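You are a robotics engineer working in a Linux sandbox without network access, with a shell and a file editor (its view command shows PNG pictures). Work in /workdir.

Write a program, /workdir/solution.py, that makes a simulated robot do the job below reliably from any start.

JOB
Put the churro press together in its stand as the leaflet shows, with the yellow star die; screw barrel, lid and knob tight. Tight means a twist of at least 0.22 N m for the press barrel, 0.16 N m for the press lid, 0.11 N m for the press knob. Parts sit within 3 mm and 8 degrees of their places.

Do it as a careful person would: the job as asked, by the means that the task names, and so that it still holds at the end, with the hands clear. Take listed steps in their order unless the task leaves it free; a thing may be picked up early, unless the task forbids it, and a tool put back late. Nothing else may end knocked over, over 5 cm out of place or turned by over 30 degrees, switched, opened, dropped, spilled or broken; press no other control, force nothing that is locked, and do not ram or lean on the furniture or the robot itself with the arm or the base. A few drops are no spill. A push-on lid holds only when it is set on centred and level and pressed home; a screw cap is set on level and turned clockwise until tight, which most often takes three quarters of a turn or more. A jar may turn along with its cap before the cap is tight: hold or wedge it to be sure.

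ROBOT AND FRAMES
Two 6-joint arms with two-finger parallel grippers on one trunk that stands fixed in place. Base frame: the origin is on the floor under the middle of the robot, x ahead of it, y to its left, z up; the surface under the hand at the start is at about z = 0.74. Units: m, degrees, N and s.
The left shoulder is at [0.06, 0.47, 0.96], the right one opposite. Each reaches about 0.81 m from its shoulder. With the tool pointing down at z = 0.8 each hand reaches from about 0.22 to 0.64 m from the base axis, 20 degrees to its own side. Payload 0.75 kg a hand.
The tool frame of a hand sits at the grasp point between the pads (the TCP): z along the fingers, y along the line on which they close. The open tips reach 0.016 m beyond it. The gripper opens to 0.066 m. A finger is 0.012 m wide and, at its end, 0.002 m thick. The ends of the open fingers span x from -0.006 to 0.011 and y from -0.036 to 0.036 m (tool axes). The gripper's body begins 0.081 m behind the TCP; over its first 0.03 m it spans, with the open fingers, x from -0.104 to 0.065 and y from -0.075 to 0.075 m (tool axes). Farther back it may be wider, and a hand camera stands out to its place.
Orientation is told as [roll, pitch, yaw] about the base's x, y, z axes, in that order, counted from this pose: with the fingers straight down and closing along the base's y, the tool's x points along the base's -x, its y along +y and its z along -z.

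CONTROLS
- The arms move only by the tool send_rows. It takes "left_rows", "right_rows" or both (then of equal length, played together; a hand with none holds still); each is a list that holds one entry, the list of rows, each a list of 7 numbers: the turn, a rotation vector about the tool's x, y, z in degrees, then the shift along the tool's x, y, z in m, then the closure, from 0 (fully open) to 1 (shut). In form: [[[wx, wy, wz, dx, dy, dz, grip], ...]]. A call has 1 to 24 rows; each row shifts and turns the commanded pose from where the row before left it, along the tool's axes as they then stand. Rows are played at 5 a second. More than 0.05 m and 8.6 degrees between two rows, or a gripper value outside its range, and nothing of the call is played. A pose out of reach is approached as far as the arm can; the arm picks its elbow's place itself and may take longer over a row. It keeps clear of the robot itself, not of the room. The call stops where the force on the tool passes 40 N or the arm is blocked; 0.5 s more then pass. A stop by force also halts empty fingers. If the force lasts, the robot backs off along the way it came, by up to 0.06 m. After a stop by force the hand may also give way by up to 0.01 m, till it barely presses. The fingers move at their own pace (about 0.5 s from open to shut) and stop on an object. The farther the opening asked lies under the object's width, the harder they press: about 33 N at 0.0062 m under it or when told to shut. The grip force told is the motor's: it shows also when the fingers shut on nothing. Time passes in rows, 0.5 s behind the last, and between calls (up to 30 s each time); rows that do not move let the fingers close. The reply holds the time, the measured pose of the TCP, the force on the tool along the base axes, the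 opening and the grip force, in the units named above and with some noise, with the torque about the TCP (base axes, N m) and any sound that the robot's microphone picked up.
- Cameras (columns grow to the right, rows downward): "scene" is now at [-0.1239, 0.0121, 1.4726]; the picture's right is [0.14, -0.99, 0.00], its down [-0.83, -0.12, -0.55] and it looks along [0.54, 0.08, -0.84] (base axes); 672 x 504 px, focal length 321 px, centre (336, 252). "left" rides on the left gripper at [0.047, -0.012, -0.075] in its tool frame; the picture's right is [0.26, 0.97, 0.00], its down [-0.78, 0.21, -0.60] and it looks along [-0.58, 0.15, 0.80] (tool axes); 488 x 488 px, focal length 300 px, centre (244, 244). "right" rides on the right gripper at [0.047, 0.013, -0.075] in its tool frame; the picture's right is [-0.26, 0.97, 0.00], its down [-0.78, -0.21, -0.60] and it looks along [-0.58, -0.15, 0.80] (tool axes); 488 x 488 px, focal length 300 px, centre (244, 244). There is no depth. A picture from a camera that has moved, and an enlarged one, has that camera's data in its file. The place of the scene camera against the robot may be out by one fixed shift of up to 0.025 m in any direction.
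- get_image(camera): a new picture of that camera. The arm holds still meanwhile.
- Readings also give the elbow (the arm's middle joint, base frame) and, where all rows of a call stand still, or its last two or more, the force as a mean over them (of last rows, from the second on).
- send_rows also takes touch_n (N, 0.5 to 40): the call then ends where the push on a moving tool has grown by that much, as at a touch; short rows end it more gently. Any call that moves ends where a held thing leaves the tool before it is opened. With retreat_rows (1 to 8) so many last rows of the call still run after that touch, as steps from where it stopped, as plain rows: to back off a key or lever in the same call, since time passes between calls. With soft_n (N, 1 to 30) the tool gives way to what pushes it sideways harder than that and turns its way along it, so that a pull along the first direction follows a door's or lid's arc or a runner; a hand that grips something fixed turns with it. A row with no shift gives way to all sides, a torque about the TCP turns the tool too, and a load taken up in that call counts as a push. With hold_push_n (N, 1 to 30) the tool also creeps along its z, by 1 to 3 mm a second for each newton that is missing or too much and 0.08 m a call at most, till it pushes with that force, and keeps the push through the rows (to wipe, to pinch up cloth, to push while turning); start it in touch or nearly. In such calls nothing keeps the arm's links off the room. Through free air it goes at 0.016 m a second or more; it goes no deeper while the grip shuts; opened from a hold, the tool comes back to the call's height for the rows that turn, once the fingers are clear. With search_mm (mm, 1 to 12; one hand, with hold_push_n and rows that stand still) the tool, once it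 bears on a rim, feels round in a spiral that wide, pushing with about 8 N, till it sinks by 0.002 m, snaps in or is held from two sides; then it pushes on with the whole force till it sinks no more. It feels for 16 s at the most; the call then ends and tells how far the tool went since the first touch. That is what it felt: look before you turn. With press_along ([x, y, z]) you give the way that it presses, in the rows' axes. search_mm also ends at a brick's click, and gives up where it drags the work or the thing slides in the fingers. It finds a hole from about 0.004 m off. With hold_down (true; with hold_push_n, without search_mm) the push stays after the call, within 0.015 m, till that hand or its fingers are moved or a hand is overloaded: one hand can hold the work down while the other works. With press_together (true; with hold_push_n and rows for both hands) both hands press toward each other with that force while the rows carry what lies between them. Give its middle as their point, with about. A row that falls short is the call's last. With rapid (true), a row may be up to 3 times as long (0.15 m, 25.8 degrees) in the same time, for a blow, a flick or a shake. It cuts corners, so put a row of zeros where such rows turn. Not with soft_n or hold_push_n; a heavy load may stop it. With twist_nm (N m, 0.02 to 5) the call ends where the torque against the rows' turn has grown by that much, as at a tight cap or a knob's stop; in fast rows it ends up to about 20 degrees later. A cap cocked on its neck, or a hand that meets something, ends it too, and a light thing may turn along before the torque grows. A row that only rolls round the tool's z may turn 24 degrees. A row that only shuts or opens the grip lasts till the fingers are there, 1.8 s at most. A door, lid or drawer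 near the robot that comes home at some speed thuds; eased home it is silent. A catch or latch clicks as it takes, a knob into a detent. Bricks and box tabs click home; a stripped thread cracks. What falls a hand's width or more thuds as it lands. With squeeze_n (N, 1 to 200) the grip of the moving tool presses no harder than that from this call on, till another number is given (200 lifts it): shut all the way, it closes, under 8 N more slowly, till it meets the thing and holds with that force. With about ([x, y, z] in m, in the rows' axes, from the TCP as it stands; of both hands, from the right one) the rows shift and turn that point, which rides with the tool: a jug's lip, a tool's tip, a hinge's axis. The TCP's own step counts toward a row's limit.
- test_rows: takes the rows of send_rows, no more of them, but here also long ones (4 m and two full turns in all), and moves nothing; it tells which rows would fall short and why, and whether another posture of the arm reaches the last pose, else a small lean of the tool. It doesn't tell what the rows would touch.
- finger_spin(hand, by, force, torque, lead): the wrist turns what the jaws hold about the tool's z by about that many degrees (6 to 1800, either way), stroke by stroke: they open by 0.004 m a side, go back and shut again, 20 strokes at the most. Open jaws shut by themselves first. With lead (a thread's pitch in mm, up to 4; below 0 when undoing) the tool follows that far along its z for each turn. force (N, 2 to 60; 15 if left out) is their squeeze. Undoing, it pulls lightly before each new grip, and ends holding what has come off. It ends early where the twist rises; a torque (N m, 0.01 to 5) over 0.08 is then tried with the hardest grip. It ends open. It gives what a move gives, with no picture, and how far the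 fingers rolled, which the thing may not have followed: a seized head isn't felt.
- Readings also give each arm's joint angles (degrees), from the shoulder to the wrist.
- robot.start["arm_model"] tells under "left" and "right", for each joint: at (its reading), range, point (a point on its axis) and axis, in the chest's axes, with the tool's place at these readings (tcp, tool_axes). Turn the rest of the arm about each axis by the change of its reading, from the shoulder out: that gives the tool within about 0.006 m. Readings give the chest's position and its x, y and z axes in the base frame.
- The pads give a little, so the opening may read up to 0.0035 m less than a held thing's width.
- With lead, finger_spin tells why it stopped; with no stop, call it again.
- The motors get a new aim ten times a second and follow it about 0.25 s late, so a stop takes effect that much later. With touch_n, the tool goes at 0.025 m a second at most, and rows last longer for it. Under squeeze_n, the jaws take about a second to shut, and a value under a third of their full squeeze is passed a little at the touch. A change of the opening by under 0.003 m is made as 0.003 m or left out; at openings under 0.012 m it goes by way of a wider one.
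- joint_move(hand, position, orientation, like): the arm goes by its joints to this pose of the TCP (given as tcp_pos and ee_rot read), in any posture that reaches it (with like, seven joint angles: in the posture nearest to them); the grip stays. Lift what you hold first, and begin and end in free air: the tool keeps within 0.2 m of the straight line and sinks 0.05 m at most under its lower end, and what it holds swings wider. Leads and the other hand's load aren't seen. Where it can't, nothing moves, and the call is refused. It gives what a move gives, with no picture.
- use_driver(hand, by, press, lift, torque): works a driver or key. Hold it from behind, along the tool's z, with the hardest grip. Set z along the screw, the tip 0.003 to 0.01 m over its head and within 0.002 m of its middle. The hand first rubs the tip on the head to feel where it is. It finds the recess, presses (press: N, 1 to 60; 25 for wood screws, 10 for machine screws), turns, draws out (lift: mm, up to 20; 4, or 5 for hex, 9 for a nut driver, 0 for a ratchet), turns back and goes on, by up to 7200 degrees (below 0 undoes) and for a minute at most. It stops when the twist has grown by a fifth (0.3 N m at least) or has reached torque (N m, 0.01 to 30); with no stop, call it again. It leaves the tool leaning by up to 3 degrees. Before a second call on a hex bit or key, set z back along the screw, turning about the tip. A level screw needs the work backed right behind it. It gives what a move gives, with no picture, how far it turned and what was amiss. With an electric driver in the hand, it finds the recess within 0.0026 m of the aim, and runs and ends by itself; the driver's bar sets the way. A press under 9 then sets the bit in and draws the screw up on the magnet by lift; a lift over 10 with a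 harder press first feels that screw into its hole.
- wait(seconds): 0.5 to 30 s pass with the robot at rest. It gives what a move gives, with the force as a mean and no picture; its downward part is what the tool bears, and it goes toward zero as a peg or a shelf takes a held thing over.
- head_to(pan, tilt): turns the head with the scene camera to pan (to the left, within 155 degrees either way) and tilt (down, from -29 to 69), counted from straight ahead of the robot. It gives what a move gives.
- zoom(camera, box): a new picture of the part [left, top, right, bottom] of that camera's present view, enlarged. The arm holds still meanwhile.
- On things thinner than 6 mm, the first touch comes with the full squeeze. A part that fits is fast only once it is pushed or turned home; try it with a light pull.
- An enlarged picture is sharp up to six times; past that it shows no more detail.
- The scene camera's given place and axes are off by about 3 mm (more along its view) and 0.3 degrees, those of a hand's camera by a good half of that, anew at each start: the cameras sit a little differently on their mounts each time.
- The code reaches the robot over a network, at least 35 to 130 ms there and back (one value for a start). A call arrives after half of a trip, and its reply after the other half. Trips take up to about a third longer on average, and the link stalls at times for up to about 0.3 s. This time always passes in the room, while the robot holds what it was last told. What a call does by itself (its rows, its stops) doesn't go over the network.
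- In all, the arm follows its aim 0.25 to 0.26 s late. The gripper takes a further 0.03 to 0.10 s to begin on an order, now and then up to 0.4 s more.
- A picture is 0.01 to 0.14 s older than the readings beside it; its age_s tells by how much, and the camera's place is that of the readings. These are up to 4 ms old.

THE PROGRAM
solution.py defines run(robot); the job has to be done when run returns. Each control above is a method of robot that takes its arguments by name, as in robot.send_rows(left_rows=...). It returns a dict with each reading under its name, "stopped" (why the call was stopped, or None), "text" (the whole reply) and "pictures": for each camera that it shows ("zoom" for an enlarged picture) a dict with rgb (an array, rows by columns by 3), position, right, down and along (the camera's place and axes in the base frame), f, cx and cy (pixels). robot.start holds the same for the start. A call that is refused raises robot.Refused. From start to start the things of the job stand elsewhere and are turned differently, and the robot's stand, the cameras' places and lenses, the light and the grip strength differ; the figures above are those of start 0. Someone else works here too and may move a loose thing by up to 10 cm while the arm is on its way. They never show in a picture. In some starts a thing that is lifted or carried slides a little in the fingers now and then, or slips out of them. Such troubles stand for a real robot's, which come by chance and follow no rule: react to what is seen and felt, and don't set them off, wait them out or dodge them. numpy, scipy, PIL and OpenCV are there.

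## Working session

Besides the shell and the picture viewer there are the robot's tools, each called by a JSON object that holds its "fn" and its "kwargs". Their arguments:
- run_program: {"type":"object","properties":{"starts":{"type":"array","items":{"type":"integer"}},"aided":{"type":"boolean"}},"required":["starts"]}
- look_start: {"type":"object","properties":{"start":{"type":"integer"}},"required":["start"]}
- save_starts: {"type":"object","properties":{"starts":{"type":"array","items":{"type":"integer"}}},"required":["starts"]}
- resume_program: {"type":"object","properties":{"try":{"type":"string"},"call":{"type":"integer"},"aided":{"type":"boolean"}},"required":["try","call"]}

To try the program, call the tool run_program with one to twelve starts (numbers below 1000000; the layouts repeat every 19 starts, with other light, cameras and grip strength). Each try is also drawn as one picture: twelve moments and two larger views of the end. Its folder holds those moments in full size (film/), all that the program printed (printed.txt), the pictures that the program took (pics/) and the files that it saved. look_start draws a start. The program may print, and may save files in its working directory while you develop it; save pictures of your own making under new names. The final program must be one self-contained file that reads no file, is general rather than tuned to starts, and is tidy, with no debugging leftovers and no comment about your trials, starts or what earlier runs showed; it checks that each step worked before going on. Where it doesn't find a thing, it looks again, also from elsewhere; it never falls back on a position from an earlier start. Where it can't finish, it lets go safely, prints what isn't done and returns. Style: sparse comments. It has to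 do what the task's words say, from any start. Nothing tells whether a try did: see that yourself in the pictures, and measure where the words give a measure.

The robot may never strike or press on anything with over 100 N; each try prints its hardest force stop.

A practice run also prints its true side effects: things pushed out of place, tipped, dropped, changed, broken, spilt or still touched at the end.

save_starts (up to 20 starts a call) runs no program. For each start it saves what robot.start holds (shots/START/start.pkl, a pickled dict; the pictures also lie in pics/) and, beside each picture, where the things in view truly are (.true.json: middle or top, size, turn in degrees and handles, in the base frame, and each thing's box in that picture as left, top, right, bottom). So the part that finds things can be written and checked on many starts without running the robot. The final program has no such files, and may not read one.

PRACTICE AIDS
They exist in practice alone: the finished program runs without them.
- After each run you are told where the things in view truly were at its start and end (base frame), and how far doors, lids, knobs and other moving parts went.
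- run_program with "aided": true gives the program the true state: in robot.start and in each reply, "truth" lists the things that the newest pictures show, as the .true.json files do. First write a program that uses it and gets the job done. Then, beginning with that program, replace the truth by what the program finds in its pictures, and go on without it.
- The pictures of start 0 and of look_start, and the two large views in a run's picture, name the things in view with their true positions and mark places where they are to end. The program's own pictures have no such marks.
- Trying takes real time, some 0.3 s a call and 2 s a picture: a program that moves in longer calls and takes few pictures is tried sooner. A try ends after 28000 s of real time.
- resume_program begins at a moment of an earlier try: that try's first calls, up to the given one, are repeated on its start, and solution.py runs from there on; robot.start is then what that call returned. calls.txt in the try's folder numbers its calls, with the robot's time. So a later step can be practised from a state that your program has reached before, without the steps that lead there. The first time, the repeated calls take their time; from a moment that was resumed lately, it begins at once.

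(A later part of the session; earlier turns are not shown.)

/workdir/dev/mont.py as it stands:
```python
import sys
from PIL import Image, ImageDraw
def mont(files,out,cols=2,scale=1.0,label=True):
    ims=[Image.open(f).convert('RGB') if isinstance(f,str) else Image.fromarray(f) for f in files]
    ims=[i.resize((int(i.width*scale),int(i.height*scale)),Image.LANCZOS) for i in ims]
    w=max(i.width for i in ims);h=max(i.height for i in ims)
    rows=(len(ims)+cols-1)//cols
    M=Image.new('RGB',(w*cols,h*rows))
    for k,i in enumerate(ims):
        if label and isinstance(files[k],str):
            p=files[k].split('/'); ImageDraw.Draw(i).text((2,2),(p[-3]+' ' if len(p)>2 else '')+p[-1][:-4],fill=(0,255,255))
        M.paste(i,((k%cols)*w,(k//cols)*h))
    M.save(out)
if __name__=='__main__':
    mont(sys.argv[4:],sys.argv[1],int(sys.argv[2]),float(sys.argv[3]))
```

```bash
cd /workdir; sed -n '/HOVER barrel/,$p' runs/014_start3/log.txt | cut -c1-150 | head -100
```

```text
 255   370 HOVER barrel [  64.48   25.19   74.05    1.42   78.38 -112.96]
 257   378   travel right [  64.   26.   74.    1.   78. -113.] miss [-0.14  1.15  0.06 -0.15 -0.26 -0.04]
 258   378   see stand  scene score 0.96 share 0.55 chi   0.4 [ 0.39  0.03 -0.69  0.05 -0.06  0.03] (268.6 -37.3 739.3 lean 0.1 yaw -3)
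 259   378   see barrel scene score 0.93 share 0.28 chi   3.9 [-0.67 -0.52  0.94  0.15  0.98 -0.02] (268.7 -40.2 824.7 lean 1.5 yaw 72)
 260   378   see stand  right score 0.93 share 0.35 chi   9.9 [-0.45  0.54 -0.14  0.21  0.53  0.08] (267.7 -36.8 739.9 lean 0.6 yaw -3)
 261   378   see barrel right score 0.95 share 0.87 chi   0.5 [ 0.13  0.11 -0.01 -0.01 -0.03  0.00] (269.5 -40.0 823.8 lean 1.0 yaw 72)
 263   382   approach [-0.81 -0.97 -12.36 -0.24  0.29 -0.08] bias [ 0.05 -0.74 -0.07  0.2   0.21  0.07]
 264   383     lower [-0.28 -0.14 -23.68 -0.15  0.18 -0.09] pushed 0.0 [1. 1. 1.] [4.0, 6.6, 2.9]
 265   383     lower [ 0.19 -0.43 -22.46 -0.25  0.29 -0.10] pushed 0.0 [ 1. -1.  1.] [3.5, 6.1, 3.8]
 266   384     lower [ 0.30 -0.12 -21.17 -0.25  0.29 -0.10] pushed 0.0 [ 0.71 -0.99  1.  ] [3.2, 5.6, 3.9]
 267   385     lower [ 0.64  0.81 -18.99 -0.15  0.18 -0.11] pushed 0.0 [-0.36  1.    1.  ] [2.8, 7.0, 4.3]
 268   386     lower [ 0.22 -0.11 -18.56 -0.35  0.28 -0.12] pushed 0.9 [-0.39  1.    1.  ] [1.4, 4.2, 4.8]
 269   387     lower [ 0.33  0.21 -16.96 -0.35  0.28 -0.12] pushed 0.4 [-0.96  1.    1.  ] [1.1, 5.6, 4.9]
 270   388     lower [-0.47  0.00 -16.85 -0.44  0.38 -0.13] pushed 0.8 [-0.85  1.    1.  ] [0.3, 3.8, 4.9]
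 271   388     lower [-0.47  0.00 -16.85 -0.44  0.38 -0.13] pushed 1.4 [0.86 1.   0.3 ] [-0.3, -3.2, 1.2]
 272   389     lower [ 0.01 -0.30 -16.85 -0.45  0.39 -0.13] pushed 1.8 [1.   1.   0.69] [3.3, 3.0, 3.5]
 273   390     lower [ 0.21 -0.29 -16.25 -0.45  0.39 -0.13] pushed 2.5 [0.82 0.93 1.  ] [2.9, 3.3, 4.9]
 274   391     lower [ 0.33 -0.29 -14.24 -0.55  0.39 -0.14] pushed 1.4 [0.93 1.   1.  ] [1.5, 3.9, 4.5]
 275   392     lower [ 0.23 -0.38 -13.74 -0.55  0.39 -0.15] pushed 2.5 [-0.85  1.    1.  ] [-0.9, 0.4, 3.9]
 276   393     lower [-1.45 -0.39 -13.54 -0.64  0.48 -0.15] pushed 3.7 [-1.  1.  1.] [2.3, 6.3, 8.8]
 277   394     lower [-1.86 -0.80 -13.43 -0.74  0.59 -0.16] pushed 5.0 [-1.  1.  1.] [1.2, 4.7, 9.0]
 277   394 left 13.429734184963515
 278   395   screw 10 twist -0.07 lag6 0.47 [-1.95 -1.74 -13.12 -0.96  0.52  9.36] [-3.6, -5.1, 3.5] 0.0424
 279   396   screw 20 twist -0.09 lag6 0.50 [-1.66 -1.86 -13.12 -1.00  0.34 19.38] [0.5, 1.2, 6.3] 0.0424
 280   397   screw 30 twist -0.07 lag6 0.54 [-1.72 -1.77 -13.04 -1.01  0.32 29.29] [-2.5, -3.1, 5.9] 0.0424
 281   398   screw 40 twist -0.08 lag6 0.55 [-1.78 -1.71 -12.95 -1.02  0.23 39.29] [-4.1, -7.5, 3.6] 0.0424
 282   399   screw 50 twist -0.03 lag6 0.36 [-1.72 -2.07 -12.84 -1.14  0.11 49.49] [-5.7, -13.0, 0.8] 0.0424
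 283   400   screw 60 twist -0.12 lag6 0.74 [-1.63 -2.23 -12.55 -1.13 -0.08 59.19] [1.1, 3.9, 7.4] 0.0424
 284   401   screw 70 twist -0.11 lag6 0.65 [-2.07 -2.64 -12.45 -1.26 -0.16 69.27] [3.5, 10.3, 12.8] 0.0424
 285   402   screw 80 twist -0.03 lag6 0.13 [-2.45 -2.76 -12.36 -1.37 -0.10 79.66] [4.3, 8.0, 12.2] 0.0424
 286   403   screw 90 twist -0.14 lag6 0.72 [-2.25 -2.80 -12.16 -1.36 -0.31 89.13] [4.0, 10.7, 12.4] 0.0424
 287   403   see barrel scene score 0.82 share 0.36 chi 144.4 [-1.03 -2.73  1.29 -1.14  0.25 -0.01] (269.4 -37.2 803.5 lean 0.4 yaw -17)
 287   403 TRUE barrel @287 [0.271, -0.035, 0.868] yaw -17.0 tilt 0 z [0.803, 0.933] TRUE stand @287 [0.27, -0.036, 0.765] yaw -3.0 tilt 0 z [0.74, 0.
 288   404   screw 100 twist -0.02 lag6 0.37 [-2.37 -2.14 -12.17 -1.23 -0.36 99.52] [-3.6, -7.5, 2.5] 0.0424
 289   405   screw 110 twist -0.10 lag6 0.23 [-2.98 -2.30 -12.07 -1.38 -0.41 109.60] [3.7, 8.7, 11.8] 0.0424
 290   406   screw 120 twist -0.08 lag6 0.83 [-3.22 -2.10 -12.07 -1.31 -0.55 119.09] [0.1, 4.2, 7.3] 0.0424
 291   408   screw 130 twist -0.12 lag6 0.57 [-3.94 -1.94 -12.08 -1.45 -0.56 129.28] [2.9, 6.1, 9.9] 0.0424
 292   408   screw 140 twist -0.09 lag6 0.52 [-4.22 -1.81 -11.88 -1.48 -0.75 139.38] [1.9, 6.1, 8.0] 0.0424
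 293   410   screw 150 twist -0.04 lag6 0.69 [-4.16 -1.50 -11.67 -1.33 -0.90 149.29] [-3.4, -6.0, 3.4] 0.0424
 294   411   screw 160 twist -0.07 lag6 0.57 [-4.29 -1.04 -11.68 -1.29 -0.93 159.40] [-0.7, -0.5, 6.1] 0.0424
 295   412   screw 170 twist -0.10 lag6 0.60 [-4.70 -0.74 -11.58 -1.41 -0.98 169.31] [-2.4, -2.6, 4.8] 0.0421
 296   413   screw 180 twist -0.10 lag6 0.68 [-4.76 -0.26 -11.49 -1.39 -1.01 179.23] [-3.8, -5.9, 2.9] 0.0421
 297   413   see barrel scene score 0.79 share 0.33 chi  30.9 [-2.35 -1.23  4.47  0.11  2.53  0.04] (267.9 -37.3 807.3 lean 3.0 yaw -108)
 297   413 TRUE barrel @297 [0.272, -0.037, 0.868] yaw -107.0 tilt 1 z [0.802, 0.933] TRUE stand @297 [0.27, -0.036, 0.765] yaw -3.0 tilt 0 z [0.74, 0
 298   414   screw 190 twist -0.07 lag6 0.32 [-4.47 -0.02 -11.30  1.09  1.14 -170.35] [2.9, 6.6, 8.1] 0.0421
 299   415   screw 200 twist -0.08 lag6 0.44 [-4.47  0.36 -11.31  1.03  1.06 -160.54] [0.0, 1.3, 7.0] 0.0421
 300   416   screw 210 twist -0.07 lag6 0.57 [-4.11  0.64 -11.10  0.78  1.01 -150.63] [1.4, 4.5, 8.9] 0.0421
 301   417   screw 220 twist -0.11 lag6 0.45 [-3.61  0.82 -10.90  0.60  0.94 -140.53] [2.6, 6.7, 8.2] 0.0421
 302   418   screw 230 twist -0.09 lag6 0.63 [-3.08  0.96 -10.98  0.33  0.89 -130.63] [2.1, 6.3, 8.2] 0.0421
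 303   419   screw 240 twist -0.13 lag6 0.52 [-2.83  1.25 -10.88  0.24  0.86 -120.54] [-0.7, 3.3, 6.9] 0.0421
 304   420   screw 250 twist -0.07 lag6 0.64 [-2.42  1.45 -10.78  0.12  0.76 -110.65] [1.8, 3.5, 6.6] 0.0421
 305   421   screw 260 twist -0.04 lag6 0.66 [-2.14  1.58 -10.67  0.02  0.69 -100.67] [-0.9, -2.8, 4.4] 0.0421
 306   422   screw 270 twist -0.04 lag6 0.58 [-1.88  1.65 -10.67 -0.07  0.64 -90.59] [-2.6, -3.6, 3.1] 0.0421
 307   422   see barrel scene score 0.75 share 0.34 chi  22.6 [-0.72 -1.28  1.46 -0.70  0.16 -0.00] (269.5 -37.9 803.2 lean 1.0 yaw 162)
 307   422 TRUE barrel @307 [0.271, -0.037, 0.867] yaw 162.0 tilt 1 z [0.801, 0.933] TRUE stand @307 [0.27, -0.036, 0.765] yaw -3.0 tilt 0 z [0.74, 0.
 308   422   see barrel right score 0.86 share 0.86 chi  56.9 [-1.88 -0.29  0.60 -0.07  0.83  0.02] (268.2 -37.6 802.3 lean 1.3 yaw 162)
 308   422 TRUE barrel @308 [0.271, -0.037, 0.867] yaw 162.0 tilt 1 z [0.801, 0.933] TRUE stand @308 [0.27, -0.036, 0.765] yaw -3.0 tilt 0 z [0.74, 0.
 313   431   screw 280 twist -0.03 lag6 0.67 [-0.27  0.72 -11.24 -0.67  0.00 -0.98] [5.1, 9.0, 2.7] 0.0437
 314   432   screw 290 twist -0.07 lag6 0.61 [-0.51  0.85 -11.16 -0.62  0.02  9.03] [0.6, 2.3, 0.3] 0.0437
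 315   433   screw 300 twist -0.07 lag6 0.43 [-0.44  0.61 -11.06 -0.68 -0.08 19.25] [5.2, 9.2, 2.6] 0.0437
 316   434   screw 310 twist -0.03 lag6 0.66 [-0.48  0.75 -10.96 -0.71 -0.14 29.05] [6.1, 9.4, 2.6] 0.0437
 317   435   screw 320 twist -0.07 lag6 0.98 [ 0.09  0.50 -10.97 -0.65 -0.31 38.75] [1.0, 1.6, 0.4] 0.0437
 318   436   screw 330 twist -0.09 lag6 0.90 [-0.10  0.20 -10.76 -0.76 -0.38 48.85] [4.0, 12.5, 3.6] 0.0437
 319   437   screw 340 twist -0.09 lag6 0.64 [-0.08  0.01 -10.66 -0.73 -0.49 59.14] [2.4, 6.5, 1.9] 0.0437
 320   438   screw 350 twist -0.13 lag6 0.69 [ 0.00 -0.31 -10.77 -0.67 -0.50 69.02] [3.2, 7.7, 2.1] 0.0437
 321   440   screw 360 twist -0.07 lag6 0.42 [-0.13 -0.52 -10.66 -0.71 -0.59 79.30] [2.3, 6.3, 0.0] 0.0437
 322   440   see barrel scene score 0.82 share 0.42 chi   6.5 [-0.85  0.29  0.33  0.26  0.41  0.00] (269.5 -37.6 802.6 lean 0.7 yaw -8)
 322   440 TRUE barrel @322 [0.27, -0.037, 0.866] yaw 73.0 tilt 1 z [0.801, 0.932] TRUE stand @322 [0.27, -0.036, 0.765] yaw -3.0 tilt 0 z [0.74, 0.79
 323   441   screw 370 twist -0.08 lag6 0.75 [-0.22 -0.80 -10.68 -0.71 -0.70 88.99] [2.7, 6.9, 1.1] 0.0437
 324   442   screw 380 twist -0.11 lag6 0.76 [-0.34 -0.73 -10.69 -0.65 -0.74 98.97] [1.6, 6.0, 1.6] 0.0437
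 325   443   screw 390 twist -0.09 lag6 0.74 [-0.47 -0.29 -10.69 -0.61 -0.71 108.97] [0.0, 0.0, 1.2] 0.0437
 326   444   screw 400 twist -0.11 lag6 0.54 [-0.86 -0.72 -10.69 -0.63 -0.79 119.16] [2.4, 5.6, -0.2] 0.0437
 327   445   screw 410 twist -0.08 lag6 0.52 [-1.07 -0.51 -10.68 -0.64 -0.82 129.16] [1.7, 4.4, 1.6] 0.0437
 328   446   screw 420 twist -0.01 lag6 0.37 [-1.25 -0.25 -10.69 -0.62 -0.80 139.27] [-3.6, -9.2, -0.6] 0.0437
 329   447   screw 430 twist -0.04 lag6 0.59 [-1.51 -0.28 -10.68 -0.59 -0.91 149.07] [3.6, 7.4, 2.0] 0.0437
 330   448   screw 440 twist -0.03 lag6 0.52 [-1.97  0.02 -10.69 -0.67 -0.89 159.09] [0.6, 1.8, 0.9] 0.0437
 331   449   screw 450 twist -0.02 lag6 0.53 [-2.13  0.21 -10.68 -0.60 -0.97 169.10] [3.3, 7.4, 2.3] 0.0437
 332   449   see barrel scene score 0.78 share 0.32 chi 147.2 [-0.21  1.86  6.31  0.90 -0.09 -0.00] (269.2 -37.6 808.3 lean 0.8 yaw -97)
 332   449 TRUE barrel @332 [0.271, -0.037, 0.866] yaw -17.0 tilt 1 z [0.801, 0.932] TRUE stand @332 [0.27, -0.036, 0.765] yaw -3.0 tilt 0 z [0.74, 0.
 333   451   screw 460 twist -0.07 lag6 0.41 [-2.30  0.72 -10.69 -0.54 -0.92 179.22] [2.0, 2.9, 0.3] 0.0437
 334   452   screw 470 twist -0.01 lag6 0.48 [-2.56  1.04 -10.68  0.54  0.90 -170.86] [0.8, 1.3, 0.5] 0.0437
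 335   453   screw 480 twist -0.03 lag6 0.46 [-2.76  1.60 -10.59  0.47  0.73 -160.85] [-2.2, -6.7, -0.4] 0.0437
 336   454   screw 490 twist -0.05 lag6 0.37 [-2.66  1.94 -10.59  0.36  0.69 -150.74] [2.6, 5.9, 1.4] 0.0437
 337   455   screw 500 twist -0.06 lag6 0.62 [-2.26  2.10 -10.48  0.16  0.66 -140.94] [2.1, 5.4, 1.6] 0.0437
 338   456   screw 510 twist -0.09 lag6 0.51 [-2.12  2.44 -10.48  0.12  0.54 -130.85] [1.2, 3.4, -0.8] 0.0437
 339   457   screw 520 twist -0.08 lag6 0.72 [-1.68  2.43 -10.47 -0.00  0.52 -121.06] [2.4, 4.7, 1.7] 0.0437
 340   458   screw 530 twist -0.12 lag6 0.76 [-1.23  2.54 -10.46 -0.14  0.45 -111.07] [-2.7, -4.9, 0.4] 0.0437
 341   459   screw 540 twist -0.08 lag6 0.76 [-0.87  2.77 -10.47 -0.16  0.33 -101.09] [-0.7, -0.6, 0.5] 0.0437
 342   459   see barrel scene score 0.78 share 0.34 chi  19.6 [-3.72  1.72  5.36  1.31  3.93  0.04] (265.3 -37.3 813.4 lean 4.3 yaw 173)
 342   459 TRUE barrel @342 [0.27, -0.038, 0.866] yaw -106.0 tilt 1 z [0.801, 0.932] TRUE stand @342 [0.27, -0.036, 0.765] yaw -3.0 tilt 0 z [0.74, 0.
 343   460   screw 550 twist -0.09 lag6 0.64 [-0.15  2.47 -10.59 -0.33  0.24 -90.90] [-0.5, 1.9, -0.2] 0.0437
 344   460   see barrel right score 0.39 share 0.87 chi  11.8 [-0.30  0.52 -0.97  0.57  0.08  0.00] (268.3 -37.4 808.1 lean 1.7 yaw 163)
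 344   460 TRUE barrel @344 [0.27, -0.038, 0.866] yaw -116.0 tilt 1 z [0.801, 0.932] TRUE stand @344 [0.27, -0.036, 0.765] yaw -3.0 tilt 0 z [0.74, 0.
 349   469   screw 560 twist -0.10 lag6 0.54 [ 2.01  1.68 -12.02 -0.48 -0.40 -1.26] [-1.2, -1.0, -0.1] 0.0445
 350   470   screw 570 twist -0.08 lag6 0.67 [ 2.18  1.42 -12.03 -0.47 -0.51  8.66] [-2.3, -3.5, -0.6] 0.0445
 351   471   screw 580 twist -0.09 lag6 0.66 [ 2.09  0.87 -12.02 -0.55 -0.53 18.67] [-1.2, -2.4, -0.4] 0.0445
 352   472   screw 590 twist -0.02 lag6 0.27 [ 2.17  0.69 -12.02 -0.54 -0.60 29.07] [-4.3, -8.4, -0.6] 0.0445
 353   473   screw 600 twist -0.05 lag6 0.64 [ 2.03  0.65 -12.03 -0.44 -0.60 38.67] [-0.9, -0.3, -0.3] 0.0445
 354   474   screw 610 twist -0.09 lag6 0.54 [ 1.98  0.40 -12.03 -0.44 -0.64 48.76] [1.6, 2.5, 0.0] 0.0445
 355   475   screw 620 twist -0.05 lag6 0.37 [ 1.87  0.25 -12.04 -0.38 -0.70 58.94] [-1.8, -1.0, -0.3] 0.0445
```

```bash
cd /workdir; for s in 3 14; do echo == $s; sed -n '/PICK barrel/,$p' runs/014_start$s/log.txt > /tmp/b.txt; grep -E "closed|lifted|SOUND" runs/014_start$s/log.txt | cut -c1-110; grep "TRUE barrel" /tmp/b.txt | grep -o "TRUE barrel[^T]*" ; grep screw /tmp/b.txt | tail -8 | cut -c1-130; grep PLACED runs/014_start$s/log.txt | cut -c1-150; done; ls runs/014_start14/fit | tail -28 | tr '\n' ' '; python3 dev/mont.py v/a.png 4 0.6 $(ls runs/014_start14/fit/* | tail -24 | head -12)
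```

```text
== 3
  82   168 closed 0.0083 33.3
 111   209 closed ring 50.2 18.6 [-0.05 -1.05  1.06 -0.37 -0.44 -0.15]
 113   212 lifted ring 50.2 in hand [-0.28 -0.24  0.98 -0.50  0.07 -0.15] TRUE ring @113 [0.449, 0.165, 0.794]
 163   265 closed die 39.5 19.1 [-1.16  0.60  0.83 -0.38 -0.43 -0.07]
 165   267 lifted die 39.5 in hand [-0.46 -0.67  0.65  0.50 -0.36 -0.07] TRUE die @165 [0.341, 0.232, 0.797] y
 215   321 closed seal 2.9 8.4 [ 0.34  2.46  1.18 -0.13  0.34  0.28]
 217   323 lifted seal 2.9 in hand [-1.65 -2.39  1.02 -0.57 -0.27  0.28] TRUE seal @217 [0.429, 0.285, 0.791] 
 253   368 closed barrel 42.6 33.5 [ 0.83  0.44  0.73  0.23 -0.08  0.08]
 255   370 lifted barrel 42.6 in hand [-0.56  1.57  0.49  0.31  0.08  0.08] TRUE barrel @255 [0.443, -0.146, 0
TRUE barrel @239 [0.444, -0.146, 0.811] yaw -69.0 tilt 0 z [0.746, 0.876]
TRUE barrel @255 [0.443, -0.146, 0.844] yaw -69.0 tilt 0 z [0.779, 0.909]
TRUE barrel @287 [0.271, -0.035, 0.868] yaw -17.0 tilt 0 z [0.803, 0.933] 
TRUE barrel @297 [0.272, -0.037, 0.868] yaw -107.0 tilt 1 z [0.802, 0.933] 
TRUE barrel @307 [0.271, -0.037, 0.867] yaw 162.0 tilt 1 z [0.801, 0.933] 
TRUE barrel @308 [0.271, -0.037, 0.867] yaw 162.0 tilt 1 z [0.801, 0.933] 
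TRUE barrel @322 [0.27, -0.037, 0.866] yaw 73.0 tilt 1 z [0.801, 0.932] 
TRUE barrel @332 [0.271, -0.037, 0.866] yaw -17.0 tilt 1 z [0.801, 0.932] 
TRUE barrel @342 [0.27, -0.038, 0.866] yaw -106.0 tilt 1 z [0.801, 0.932] 
TRUE barrel @344 [0.27, -0.038, 0.866] yaw -116.0 tilt 1 z [0.801, 0.932] 
TRUE barrel @357 [0.27, -0.037, 0.865] yaw 165.0 tilt 1 z [0.8, 0.931] 
TRUE barrel @367 [0.268, -0.037, 0.865] yaw 75.0 tilt 1 z [0.8, 0.931] 
TRUE barrel @377 [0.27, -0.036, 0.865] yaw -15.0 tilt 0 z [0.8, 0.931] 
TRUE barrel @380 [0.27, -0.036, 0.865] yaw -35.0 tilt 0 z [0.8, 0.931] 
TRUE barrel @392 [0.27, -0.037, 0.863] yaw -105.0 tilt 1 z [0.797, 0.928] 
TRUE barrel @402 [0.27, -0.037, 0.863] yaw 165.0 tilt 1 z [0.798, 0.929] 
TRUE barrel @412 [0.27, -0.036, 0.863] yaw 75.0 tilt 0 z [0.798, 0.928] 
TRUE barrel @415 [0.27, -0.036, 0.863] yaw 59.0 tilt 0 z [0.798, 0.928] 
TRUE barrel @420 [0.27, -0.036, 0.861] yaw 60.0 tilt 0 z [0.796, 0.926] 
 406   528   screw 1030 twist -0.05 lag6 0.43 [-0.10 -0.02 -15.62 -0.57  0.88 -171.31] [-1.5, -1.9, -0.3] 0.0447
 407   529   screw 1040 twist -0.04 lag6 0.63 [-0.20  0.18 -15.61 -0.60  0.78 -161.50] [-1.1, -3.4, -0.5] 0.0447
 408   530   screw 1050 twist -0.03 lag6 0.82 [-0.43  0.46 -15.61 -0.58  0.64 -151.70] [0.2, 1.7, -0.4] 0.0447
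 409   531   screw 1060 twist -0.05 lag6 0.46 [-0.50  0.89 -15.61 -0.63  0.53 -141.31] [-0.1, 0.7, 0.2] 0.0447
 410   532   screw 1070 twist -0.04 lag6 0.40 [-0.54  1.09 -15.21 -0.54  0.42 -131.32] [0.2, -0.8, 0.3] 0.0447
 411   533   screw 1080 twist -0.10 lag6 0.77 [-0.46  1.50 -15.22 -0.61  0.28 -121.64] [4.6, 9.3, 0.0] 0.0447
 413   535   screw 1090 twist -0.29 lag6 1.53 [-0.25  1.74 -15.22 -0.68  0.15 -112.35] [0.5, -0.1, 1.0] 0.0447
 414   536   screw 1100 twist -0.95 lag6 3.81 [-0.06  1.09 -15.20 -0.73  0.22 -104.67] [5.6, 11.4, -0.5] 0.045
 147   246 PLACED ring [ 0.31 -0.01 39.75 -0.01 -0.13 -59.94] TRUE ring @147 [0.27, -0.036, 0.792] yaw -63.0 tilt 0 z [0.78, 0.804] TRUE stand @147 [0
 191   293 PLACED die [ 1.14 -0.05 34.53  2.23 -1.25 -119.84] TRUE die @191 [0.271, -0.036, 0.783] yaw -123.0 tilt 0 z [0.774, 0.792] TRUE stand @191 
 238   345 PLACED seal [ 0.10 -0.29 51.89 -0.15 -0.72 -120.12] TRUE seal @238 [0.27, -0.036, 0.794] yaw -131.0 tilt 0 z [0.792, 0.796] TRUE stand @238
 420   542 PLACED barrel [ 1.43  0.22 56.22 -0.81 -0.49 179.85] TRUE barrel @420 [0.27, -0.036, 0.861] yaw 60.0 tilt 0 z [0.796, 0.926] TRUE stand @42
== 14
  83   152 closed 0.0083 33.1
 126   211 closed ring 50.099999999999994 18.4 [ 0.45 -0.40  0.81 -0.19 -0.65 -0.12]
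 128   213 lifted ring 50.099999999999994 in hand [ 0.39  0.48  0.79  0.52 -0.17 -0.09] TRUE ring @128 [0.425,
 175   259 closed die 39.300000000000004 18.2 [ 3.61 -0.39  0.82 -0.06 -0.00 -0.01]
 177   261 lifted die 39.300000000000004 in hand [ 3.38 -0.63  0.63 -0.01  0.02 -0.01] TRUE die @177 [0.407, 0
 213   302 closed seal 2.5999999999999996 8.3 [ 1.23  1.13  0.87  0.08  0.08  0.06]
 215   304 lifted seal 2.7 in hand [-1.72 -2.02  0.64 -0.17 -0.42  0.06] TRUE seal @215 [0.425, 0.282, 0.793] 
 266   357 closed barrel 42.6 33.1 [ 0.13  0.33  0.65 -0.05 -0.39  0.33]
 268   360 lifted barrel 42.6 in hand [ 0.38 -1.13  0.42 -0.34 -0.04  0.33] TRUE barrel @268 [0.444, -0.181, 0
TRUE barrel @252 [0.443, -0.181, 0.811] yaw 83.0 tilt 0 z [0.746, 0.876]
TRUE barrel @268 [0.444, -0.181, 0.846] yaw 83.0 tilt 1 z [0.781, 0.911]
TRUE barrel @306 [0.271, -0.046, 0.868] yaw 138.0 tilt 0 z [0.803, 0.933] 
TRUE barrel @316 [0.272, -0.047, 0.867] yaw 48.0 tilt 0 z [0.802, 0.933] 
TRUE barrel @326 [0.271, -0.047, 0.867] yaw -42.0 tilt 1 z [0.802, 0.932] 
TRUE barrel @327 [0.271, -0.047, 0.867] yaw -42.0 tilt 1 z [0.802, 0.932] 
TRUE barrel @341 [0.271, -0.049, 0.867] yaw -131.0 tilt 2 z [0.801, 0.933] 
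TRUE barrel @351 [0.269, -0.048, 0.867] yaw 139.0 tilt 2 z [0.801, 0.933] 
TRUE barrel @361 [0.27, -0.046, 0.867] yaw 49.0 tilt 1 z [0.801, 0.933] 
TRUE barrel @363 [0.27, -0.046, 0.867] yaw 39.0 tilt 1 z [0.801, 0.933] 
TRUE barrel @376 [0.27, -0.049, 0.865] yaw -40.0 tilt 2 z [0.799, 0.931] 
TRUE barrel @386 [0.268, -0.048, 0.865] yaw -130.0 tilt 3 z [0.799, 0.932] 
TRUE barrel @396 [0.27, -0.046, 0.866] yaw 140.0 tilt 2 z [0.8, 0.932] 
TRUE barrel @399 [0.27, -0.046, 0.866] yaw 120.0 tilt 1 z [0.8, 0.931] 
TRUE barrel @411 [0.271, -0.049, 0.863] yaw 51.0 tilt 2 z [0.797, 0.929] 
TRUE barrel @421 [0.268, -0.048, 0.863] yaw -39.0 tilt 3 z [0.796, 0.929] 
TRUE barrel @431 [0.27, -0.046, 0.863] yaw -130.0 tilt 2 z [0.797, 0.929] 
TRUE barrel @434 [0.27, -0.046, 0.863] yaw -145.0 tilt 1 z [0.798, 0.929] 
TRUE barrel @439 [0.272, -0.046, 0.861] yaw -145.0 tilt 0 z [0.796, 0.926] 
 425   512   screw 1030 twist -0.02 lag6 0.24 [ 0.96 -0.33 -12.53  1.49  0.90 -171.33] [3.0, 5.6, 0.3] 0.0449
 426   513   screw 1040 twist -0.01 lag6 0.29 [ 0.58 -0.07 -12.54  1.42  0.88 -161.44] [-0.4, 1.3, -1.5] 0.0447
 427   514   screw 1050 twist -0.02 lag6 0.32 [ 0.04  0.44 -12.45  1.28  0.90 -151.44] [1.5, 3.0, 0.4] 0.0447
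 428   515   screw 1060 twist -0.04 lag6 0.55 [-0.21  0.48 -12.46  1.12  1.06 -141.65] [3.8, 7.8, 0.4] 0.0447
 429   516   screw 1070 twist -0.04 lag6 0.34 [-0.20  0.87 -12.46  0.95  0.97 -131.45] [7.5, 14.7, 1.0] 0.0447
 430   517   screw 1080 twist -0.07 lag6 0.14 [-0.02  0.88 -12.26  0.77  1.03 -121.26] [7.8, 14.4, -0.2] 0.0447
 432   518   screw 1090 twist -0.32 lag6 1.50 [ 0.07  0.90 -12.24  0.56  1.06 -112.57] [5.5, 10.2, -0.8] 0.0447
 433   519   screw 1100 twist -0.98 lag6 3.85 [ 0.61  0.67 -12.23  0.31  1.07 -104.88] [7.8, 11.0, -0.5] 0.0449
 162   242 PLACED ring [-0.04  0.30 39.95 -0.25  0.04 179.89] TRUE ring @162 [0.271, -0.047, 0.792] yaw -87.0 tilt 0 z [0.78, 0.804] TRUE stand @162 [
 199   283 PLACED die [ 0.51  0.81 32.46  0.26  0.32 -149.63] TRUE die @199 [0.271, -0.047, 0.783] yaw -57.0 tilt 0 z [0.774, 0.792] TRUE stand @199 [
 251   336 PLACED seal [ 0.11  1.01 51.93 -0.21  0.03 135.01] TRUE seal @251 [0.271, -0.047, 0.794] yaw -138.0 tilt 0 z [0.792, 0.796] TRUE stand @251
 439   524 PLACED barrel [ 0.31 -0.04 55.84  0.01 -0.64 -120.14] TRUE barrel @439 [0.272, -0.046, 0.861] yaw -145.0 tilt 0 z [0.796, 0.926] TRUE stand
0217_scene_stand.jpg 0218_scene_seal.jpg 0219_left_stand.jpg 0220_left_seal.jpg 0251_left_seal.jpg 0255_right_barrel.jpg 0268_right_barrel.jpg 0271_scene_stand.jpg 0272_scene_barrel.jpg 0273_right_stand.jpg 0274_right_barrel.jpg 0306_scene_barrel.jpg 0316_scene_barrel.jpg 0326_scene_barrel.jpg 0327_right_barrel.jpg 0341_scene_barrel.jpg 0351_scene_barrel.jpg 0361_scene_barrel.jpg 0363_right_barrel.jpg 0376_scene_barrel.jpg 0386_scene_barrel.jpg 0396_scene_barrel.jpg 0399_right_barrel.jpg 0411_scene_barrel.jpg 0421_scene_barrel.jpg 0431_scene_barrel.jpg 0434_right_barrel.jpg 0439_right_barrel.jpg 
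```

View /workdir/v/a.png

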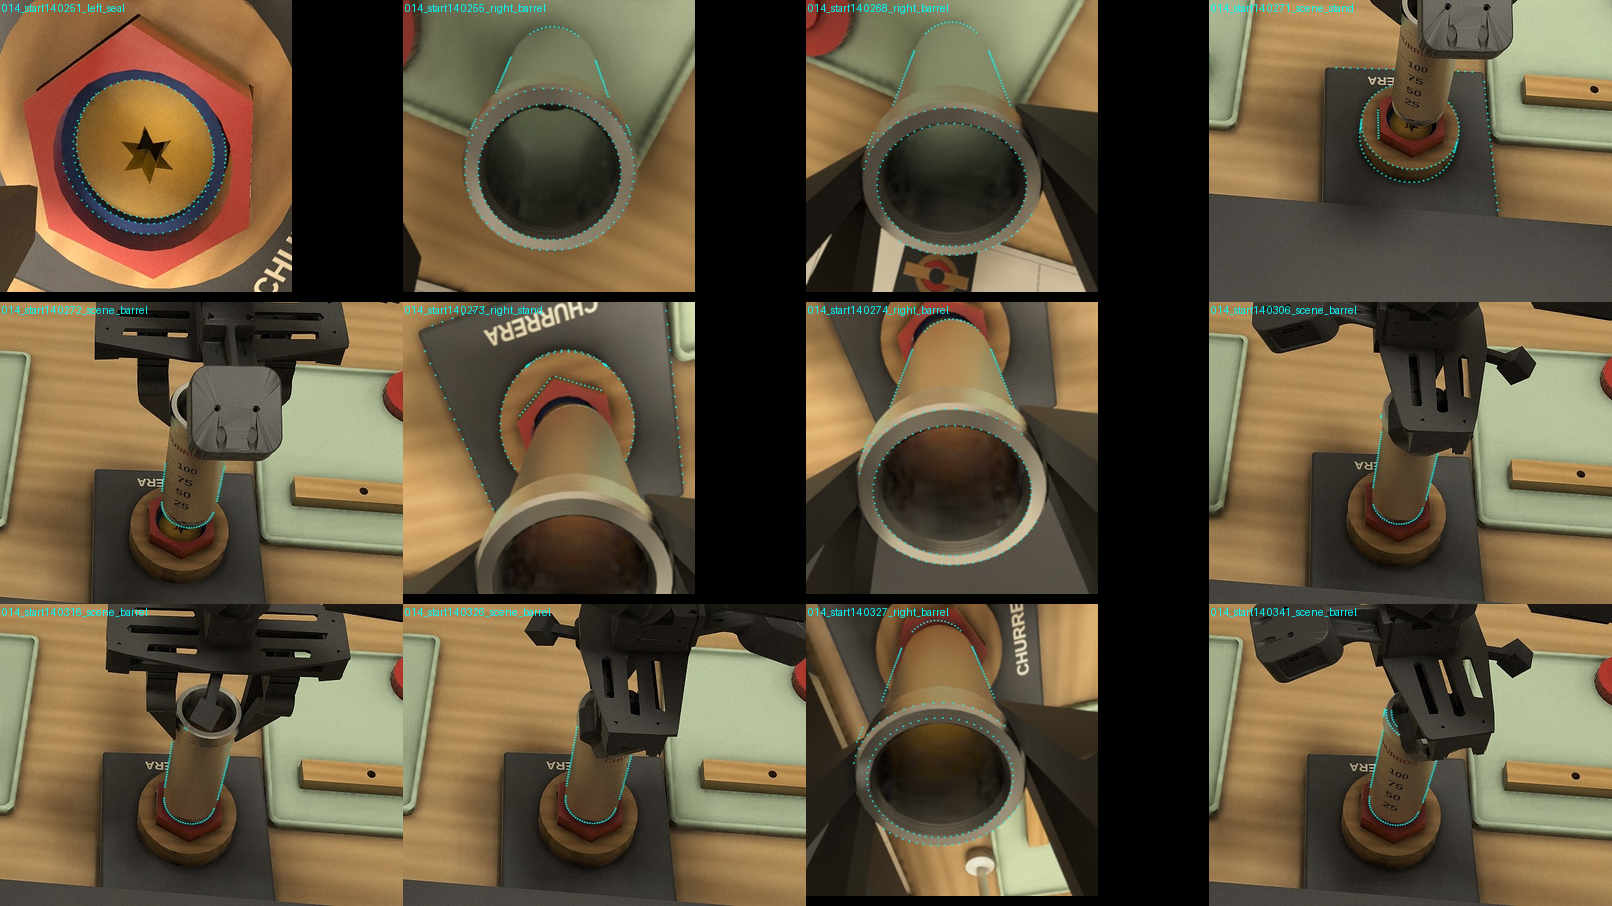

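```bash
cd /workdir; sed -n '/drag 6/,/PICK ring/p' runs/014_start12/log.txt | cut -c1-130; ls runs/014_start12/film; python3 dev/mont.py v/a.png 4 0.5 $(ls runs/014_start12/film/*.png | tail -7) $(ls runs/014_start12/fit/*right_stand* | tail -1)
```

```text
  89   160   drag 6 [-39.62  7.19  0.94  0.66  1.58  1.91] [-9.0, -13.3, -1.3] 0.0085
  90   161 STOP right stopped in row 3 (right hand): the force on the tool passed its limit at 40 N (the readings are from after t
  90   161   drag 7 [-41.97  8.52  0.98  0.93  1.55  2.30] [-18.3, -24.4, -1.6] 0.0085
  91   162 STOP right stopped in row 3 (right hand): the force on the tool passed its limit at 40 N (the readings are from after t
  91   162   drag 8 [-42.25  9.04  0.90  1.01  1.62  2.62] [-18.6, -25.7, 0.2] 0.0085
  92   163 STOP right stopped in row 3 (right hand): the force on the tool passed its limit at 40 N (the readings are from after t
  92   163   drag 9 [-43.06  9.88  0.81  0.81  2.11  2.86] [-13.9, -20.7, -2.2] 0.0085
  93   164 STOP right stopped in row 3 (right hand): the force on the tool passed its limit at 40 N (the readings are from after t
  93   164   drag 10 [-43.22 10.70  0.73  0.77  1.82  2.98] [-13.8, -19.5, 0.1] 0.0085
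  94   165   drag 11 [-33.85 11.79  0.70  1.92  1.80  3.30] [24.3, 13.5, 0.1] 0.0088
  95   167   drag 12 [-27.75  9.92  0.64  2.06  1.21  2.70] [23.1, 18.8, 0.5] 0.0085
  96   168   drag 13 [-26.81  8.69  0.52  2.02  1.12  2.48] [23.8, 20.4, -0.8] 0.0085
  97   170   drag 14 [-24.48  9.36  1.57  2.40  1.00  2.45] [20.5, 16.8, -0.8] 0.0085
  98   171   drag 15 [-19.96  7.83  3.31  2.65  0.82  1.73] [17.1, 15.1, 0.0] 0.0085
  99   172   drag 16 [-18.83  6.81  3.59  2.63  0.71  1.70] [14.8, 17.6, 0.3] 0.0085
 100   174   drag 17 [-17.33  6.47  4.73  2.91  0.58  1.75] [14.1, 16.7, -0.4] 0.0088
 101   175   drag 18 [-14.15  6.52  5.75  3.09  0.48  1.52] [12.2, 17.8, -0.1] 0.0088
 104   179 SOUND right joints allow a turn about the tool's z of: [190.0, -150.0] | heard: thud | stops so far: 10, the hardest at
 106   181   see stand  right score 0.09 share 0.89 chi 270.6 [-19.53 -10.03 -10.53  0.33  1.99 -1.25] (244.6 -53.2 729.5 lean 2.0
 106   181 DRAGGED (264.1 -43.2 740.0 lean 0.0 yaw -180) TRUE stand @106 [0.346, -0.147, 0.025] yaw 154.0 tilt 0 z [0.0, 0.051]
 107   182 regained [ 0.02  1.02  0.38  0.04 -0.09  0.01]
 108   186   travel right [ -5. -22. 109.   0.  94.  -5.] miss [-0.02  0.13  0.07  0.09 -0.09  0.09]
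 108   186 PICK ring clear 11.1 leeway 0.3117374452296394 [-33.25  48.14  69.55  -3.75  59.95   1.17] TRUE ring @108 [0.504, 0.17,
00_0s.png
01_11s.png
02_23s.png
03_44s.png
04_62s.png
05_75s.png
06_100s.png
07_119s.png
08_140s.png
09_165s.png
10_186s.png
11_208s.png
```

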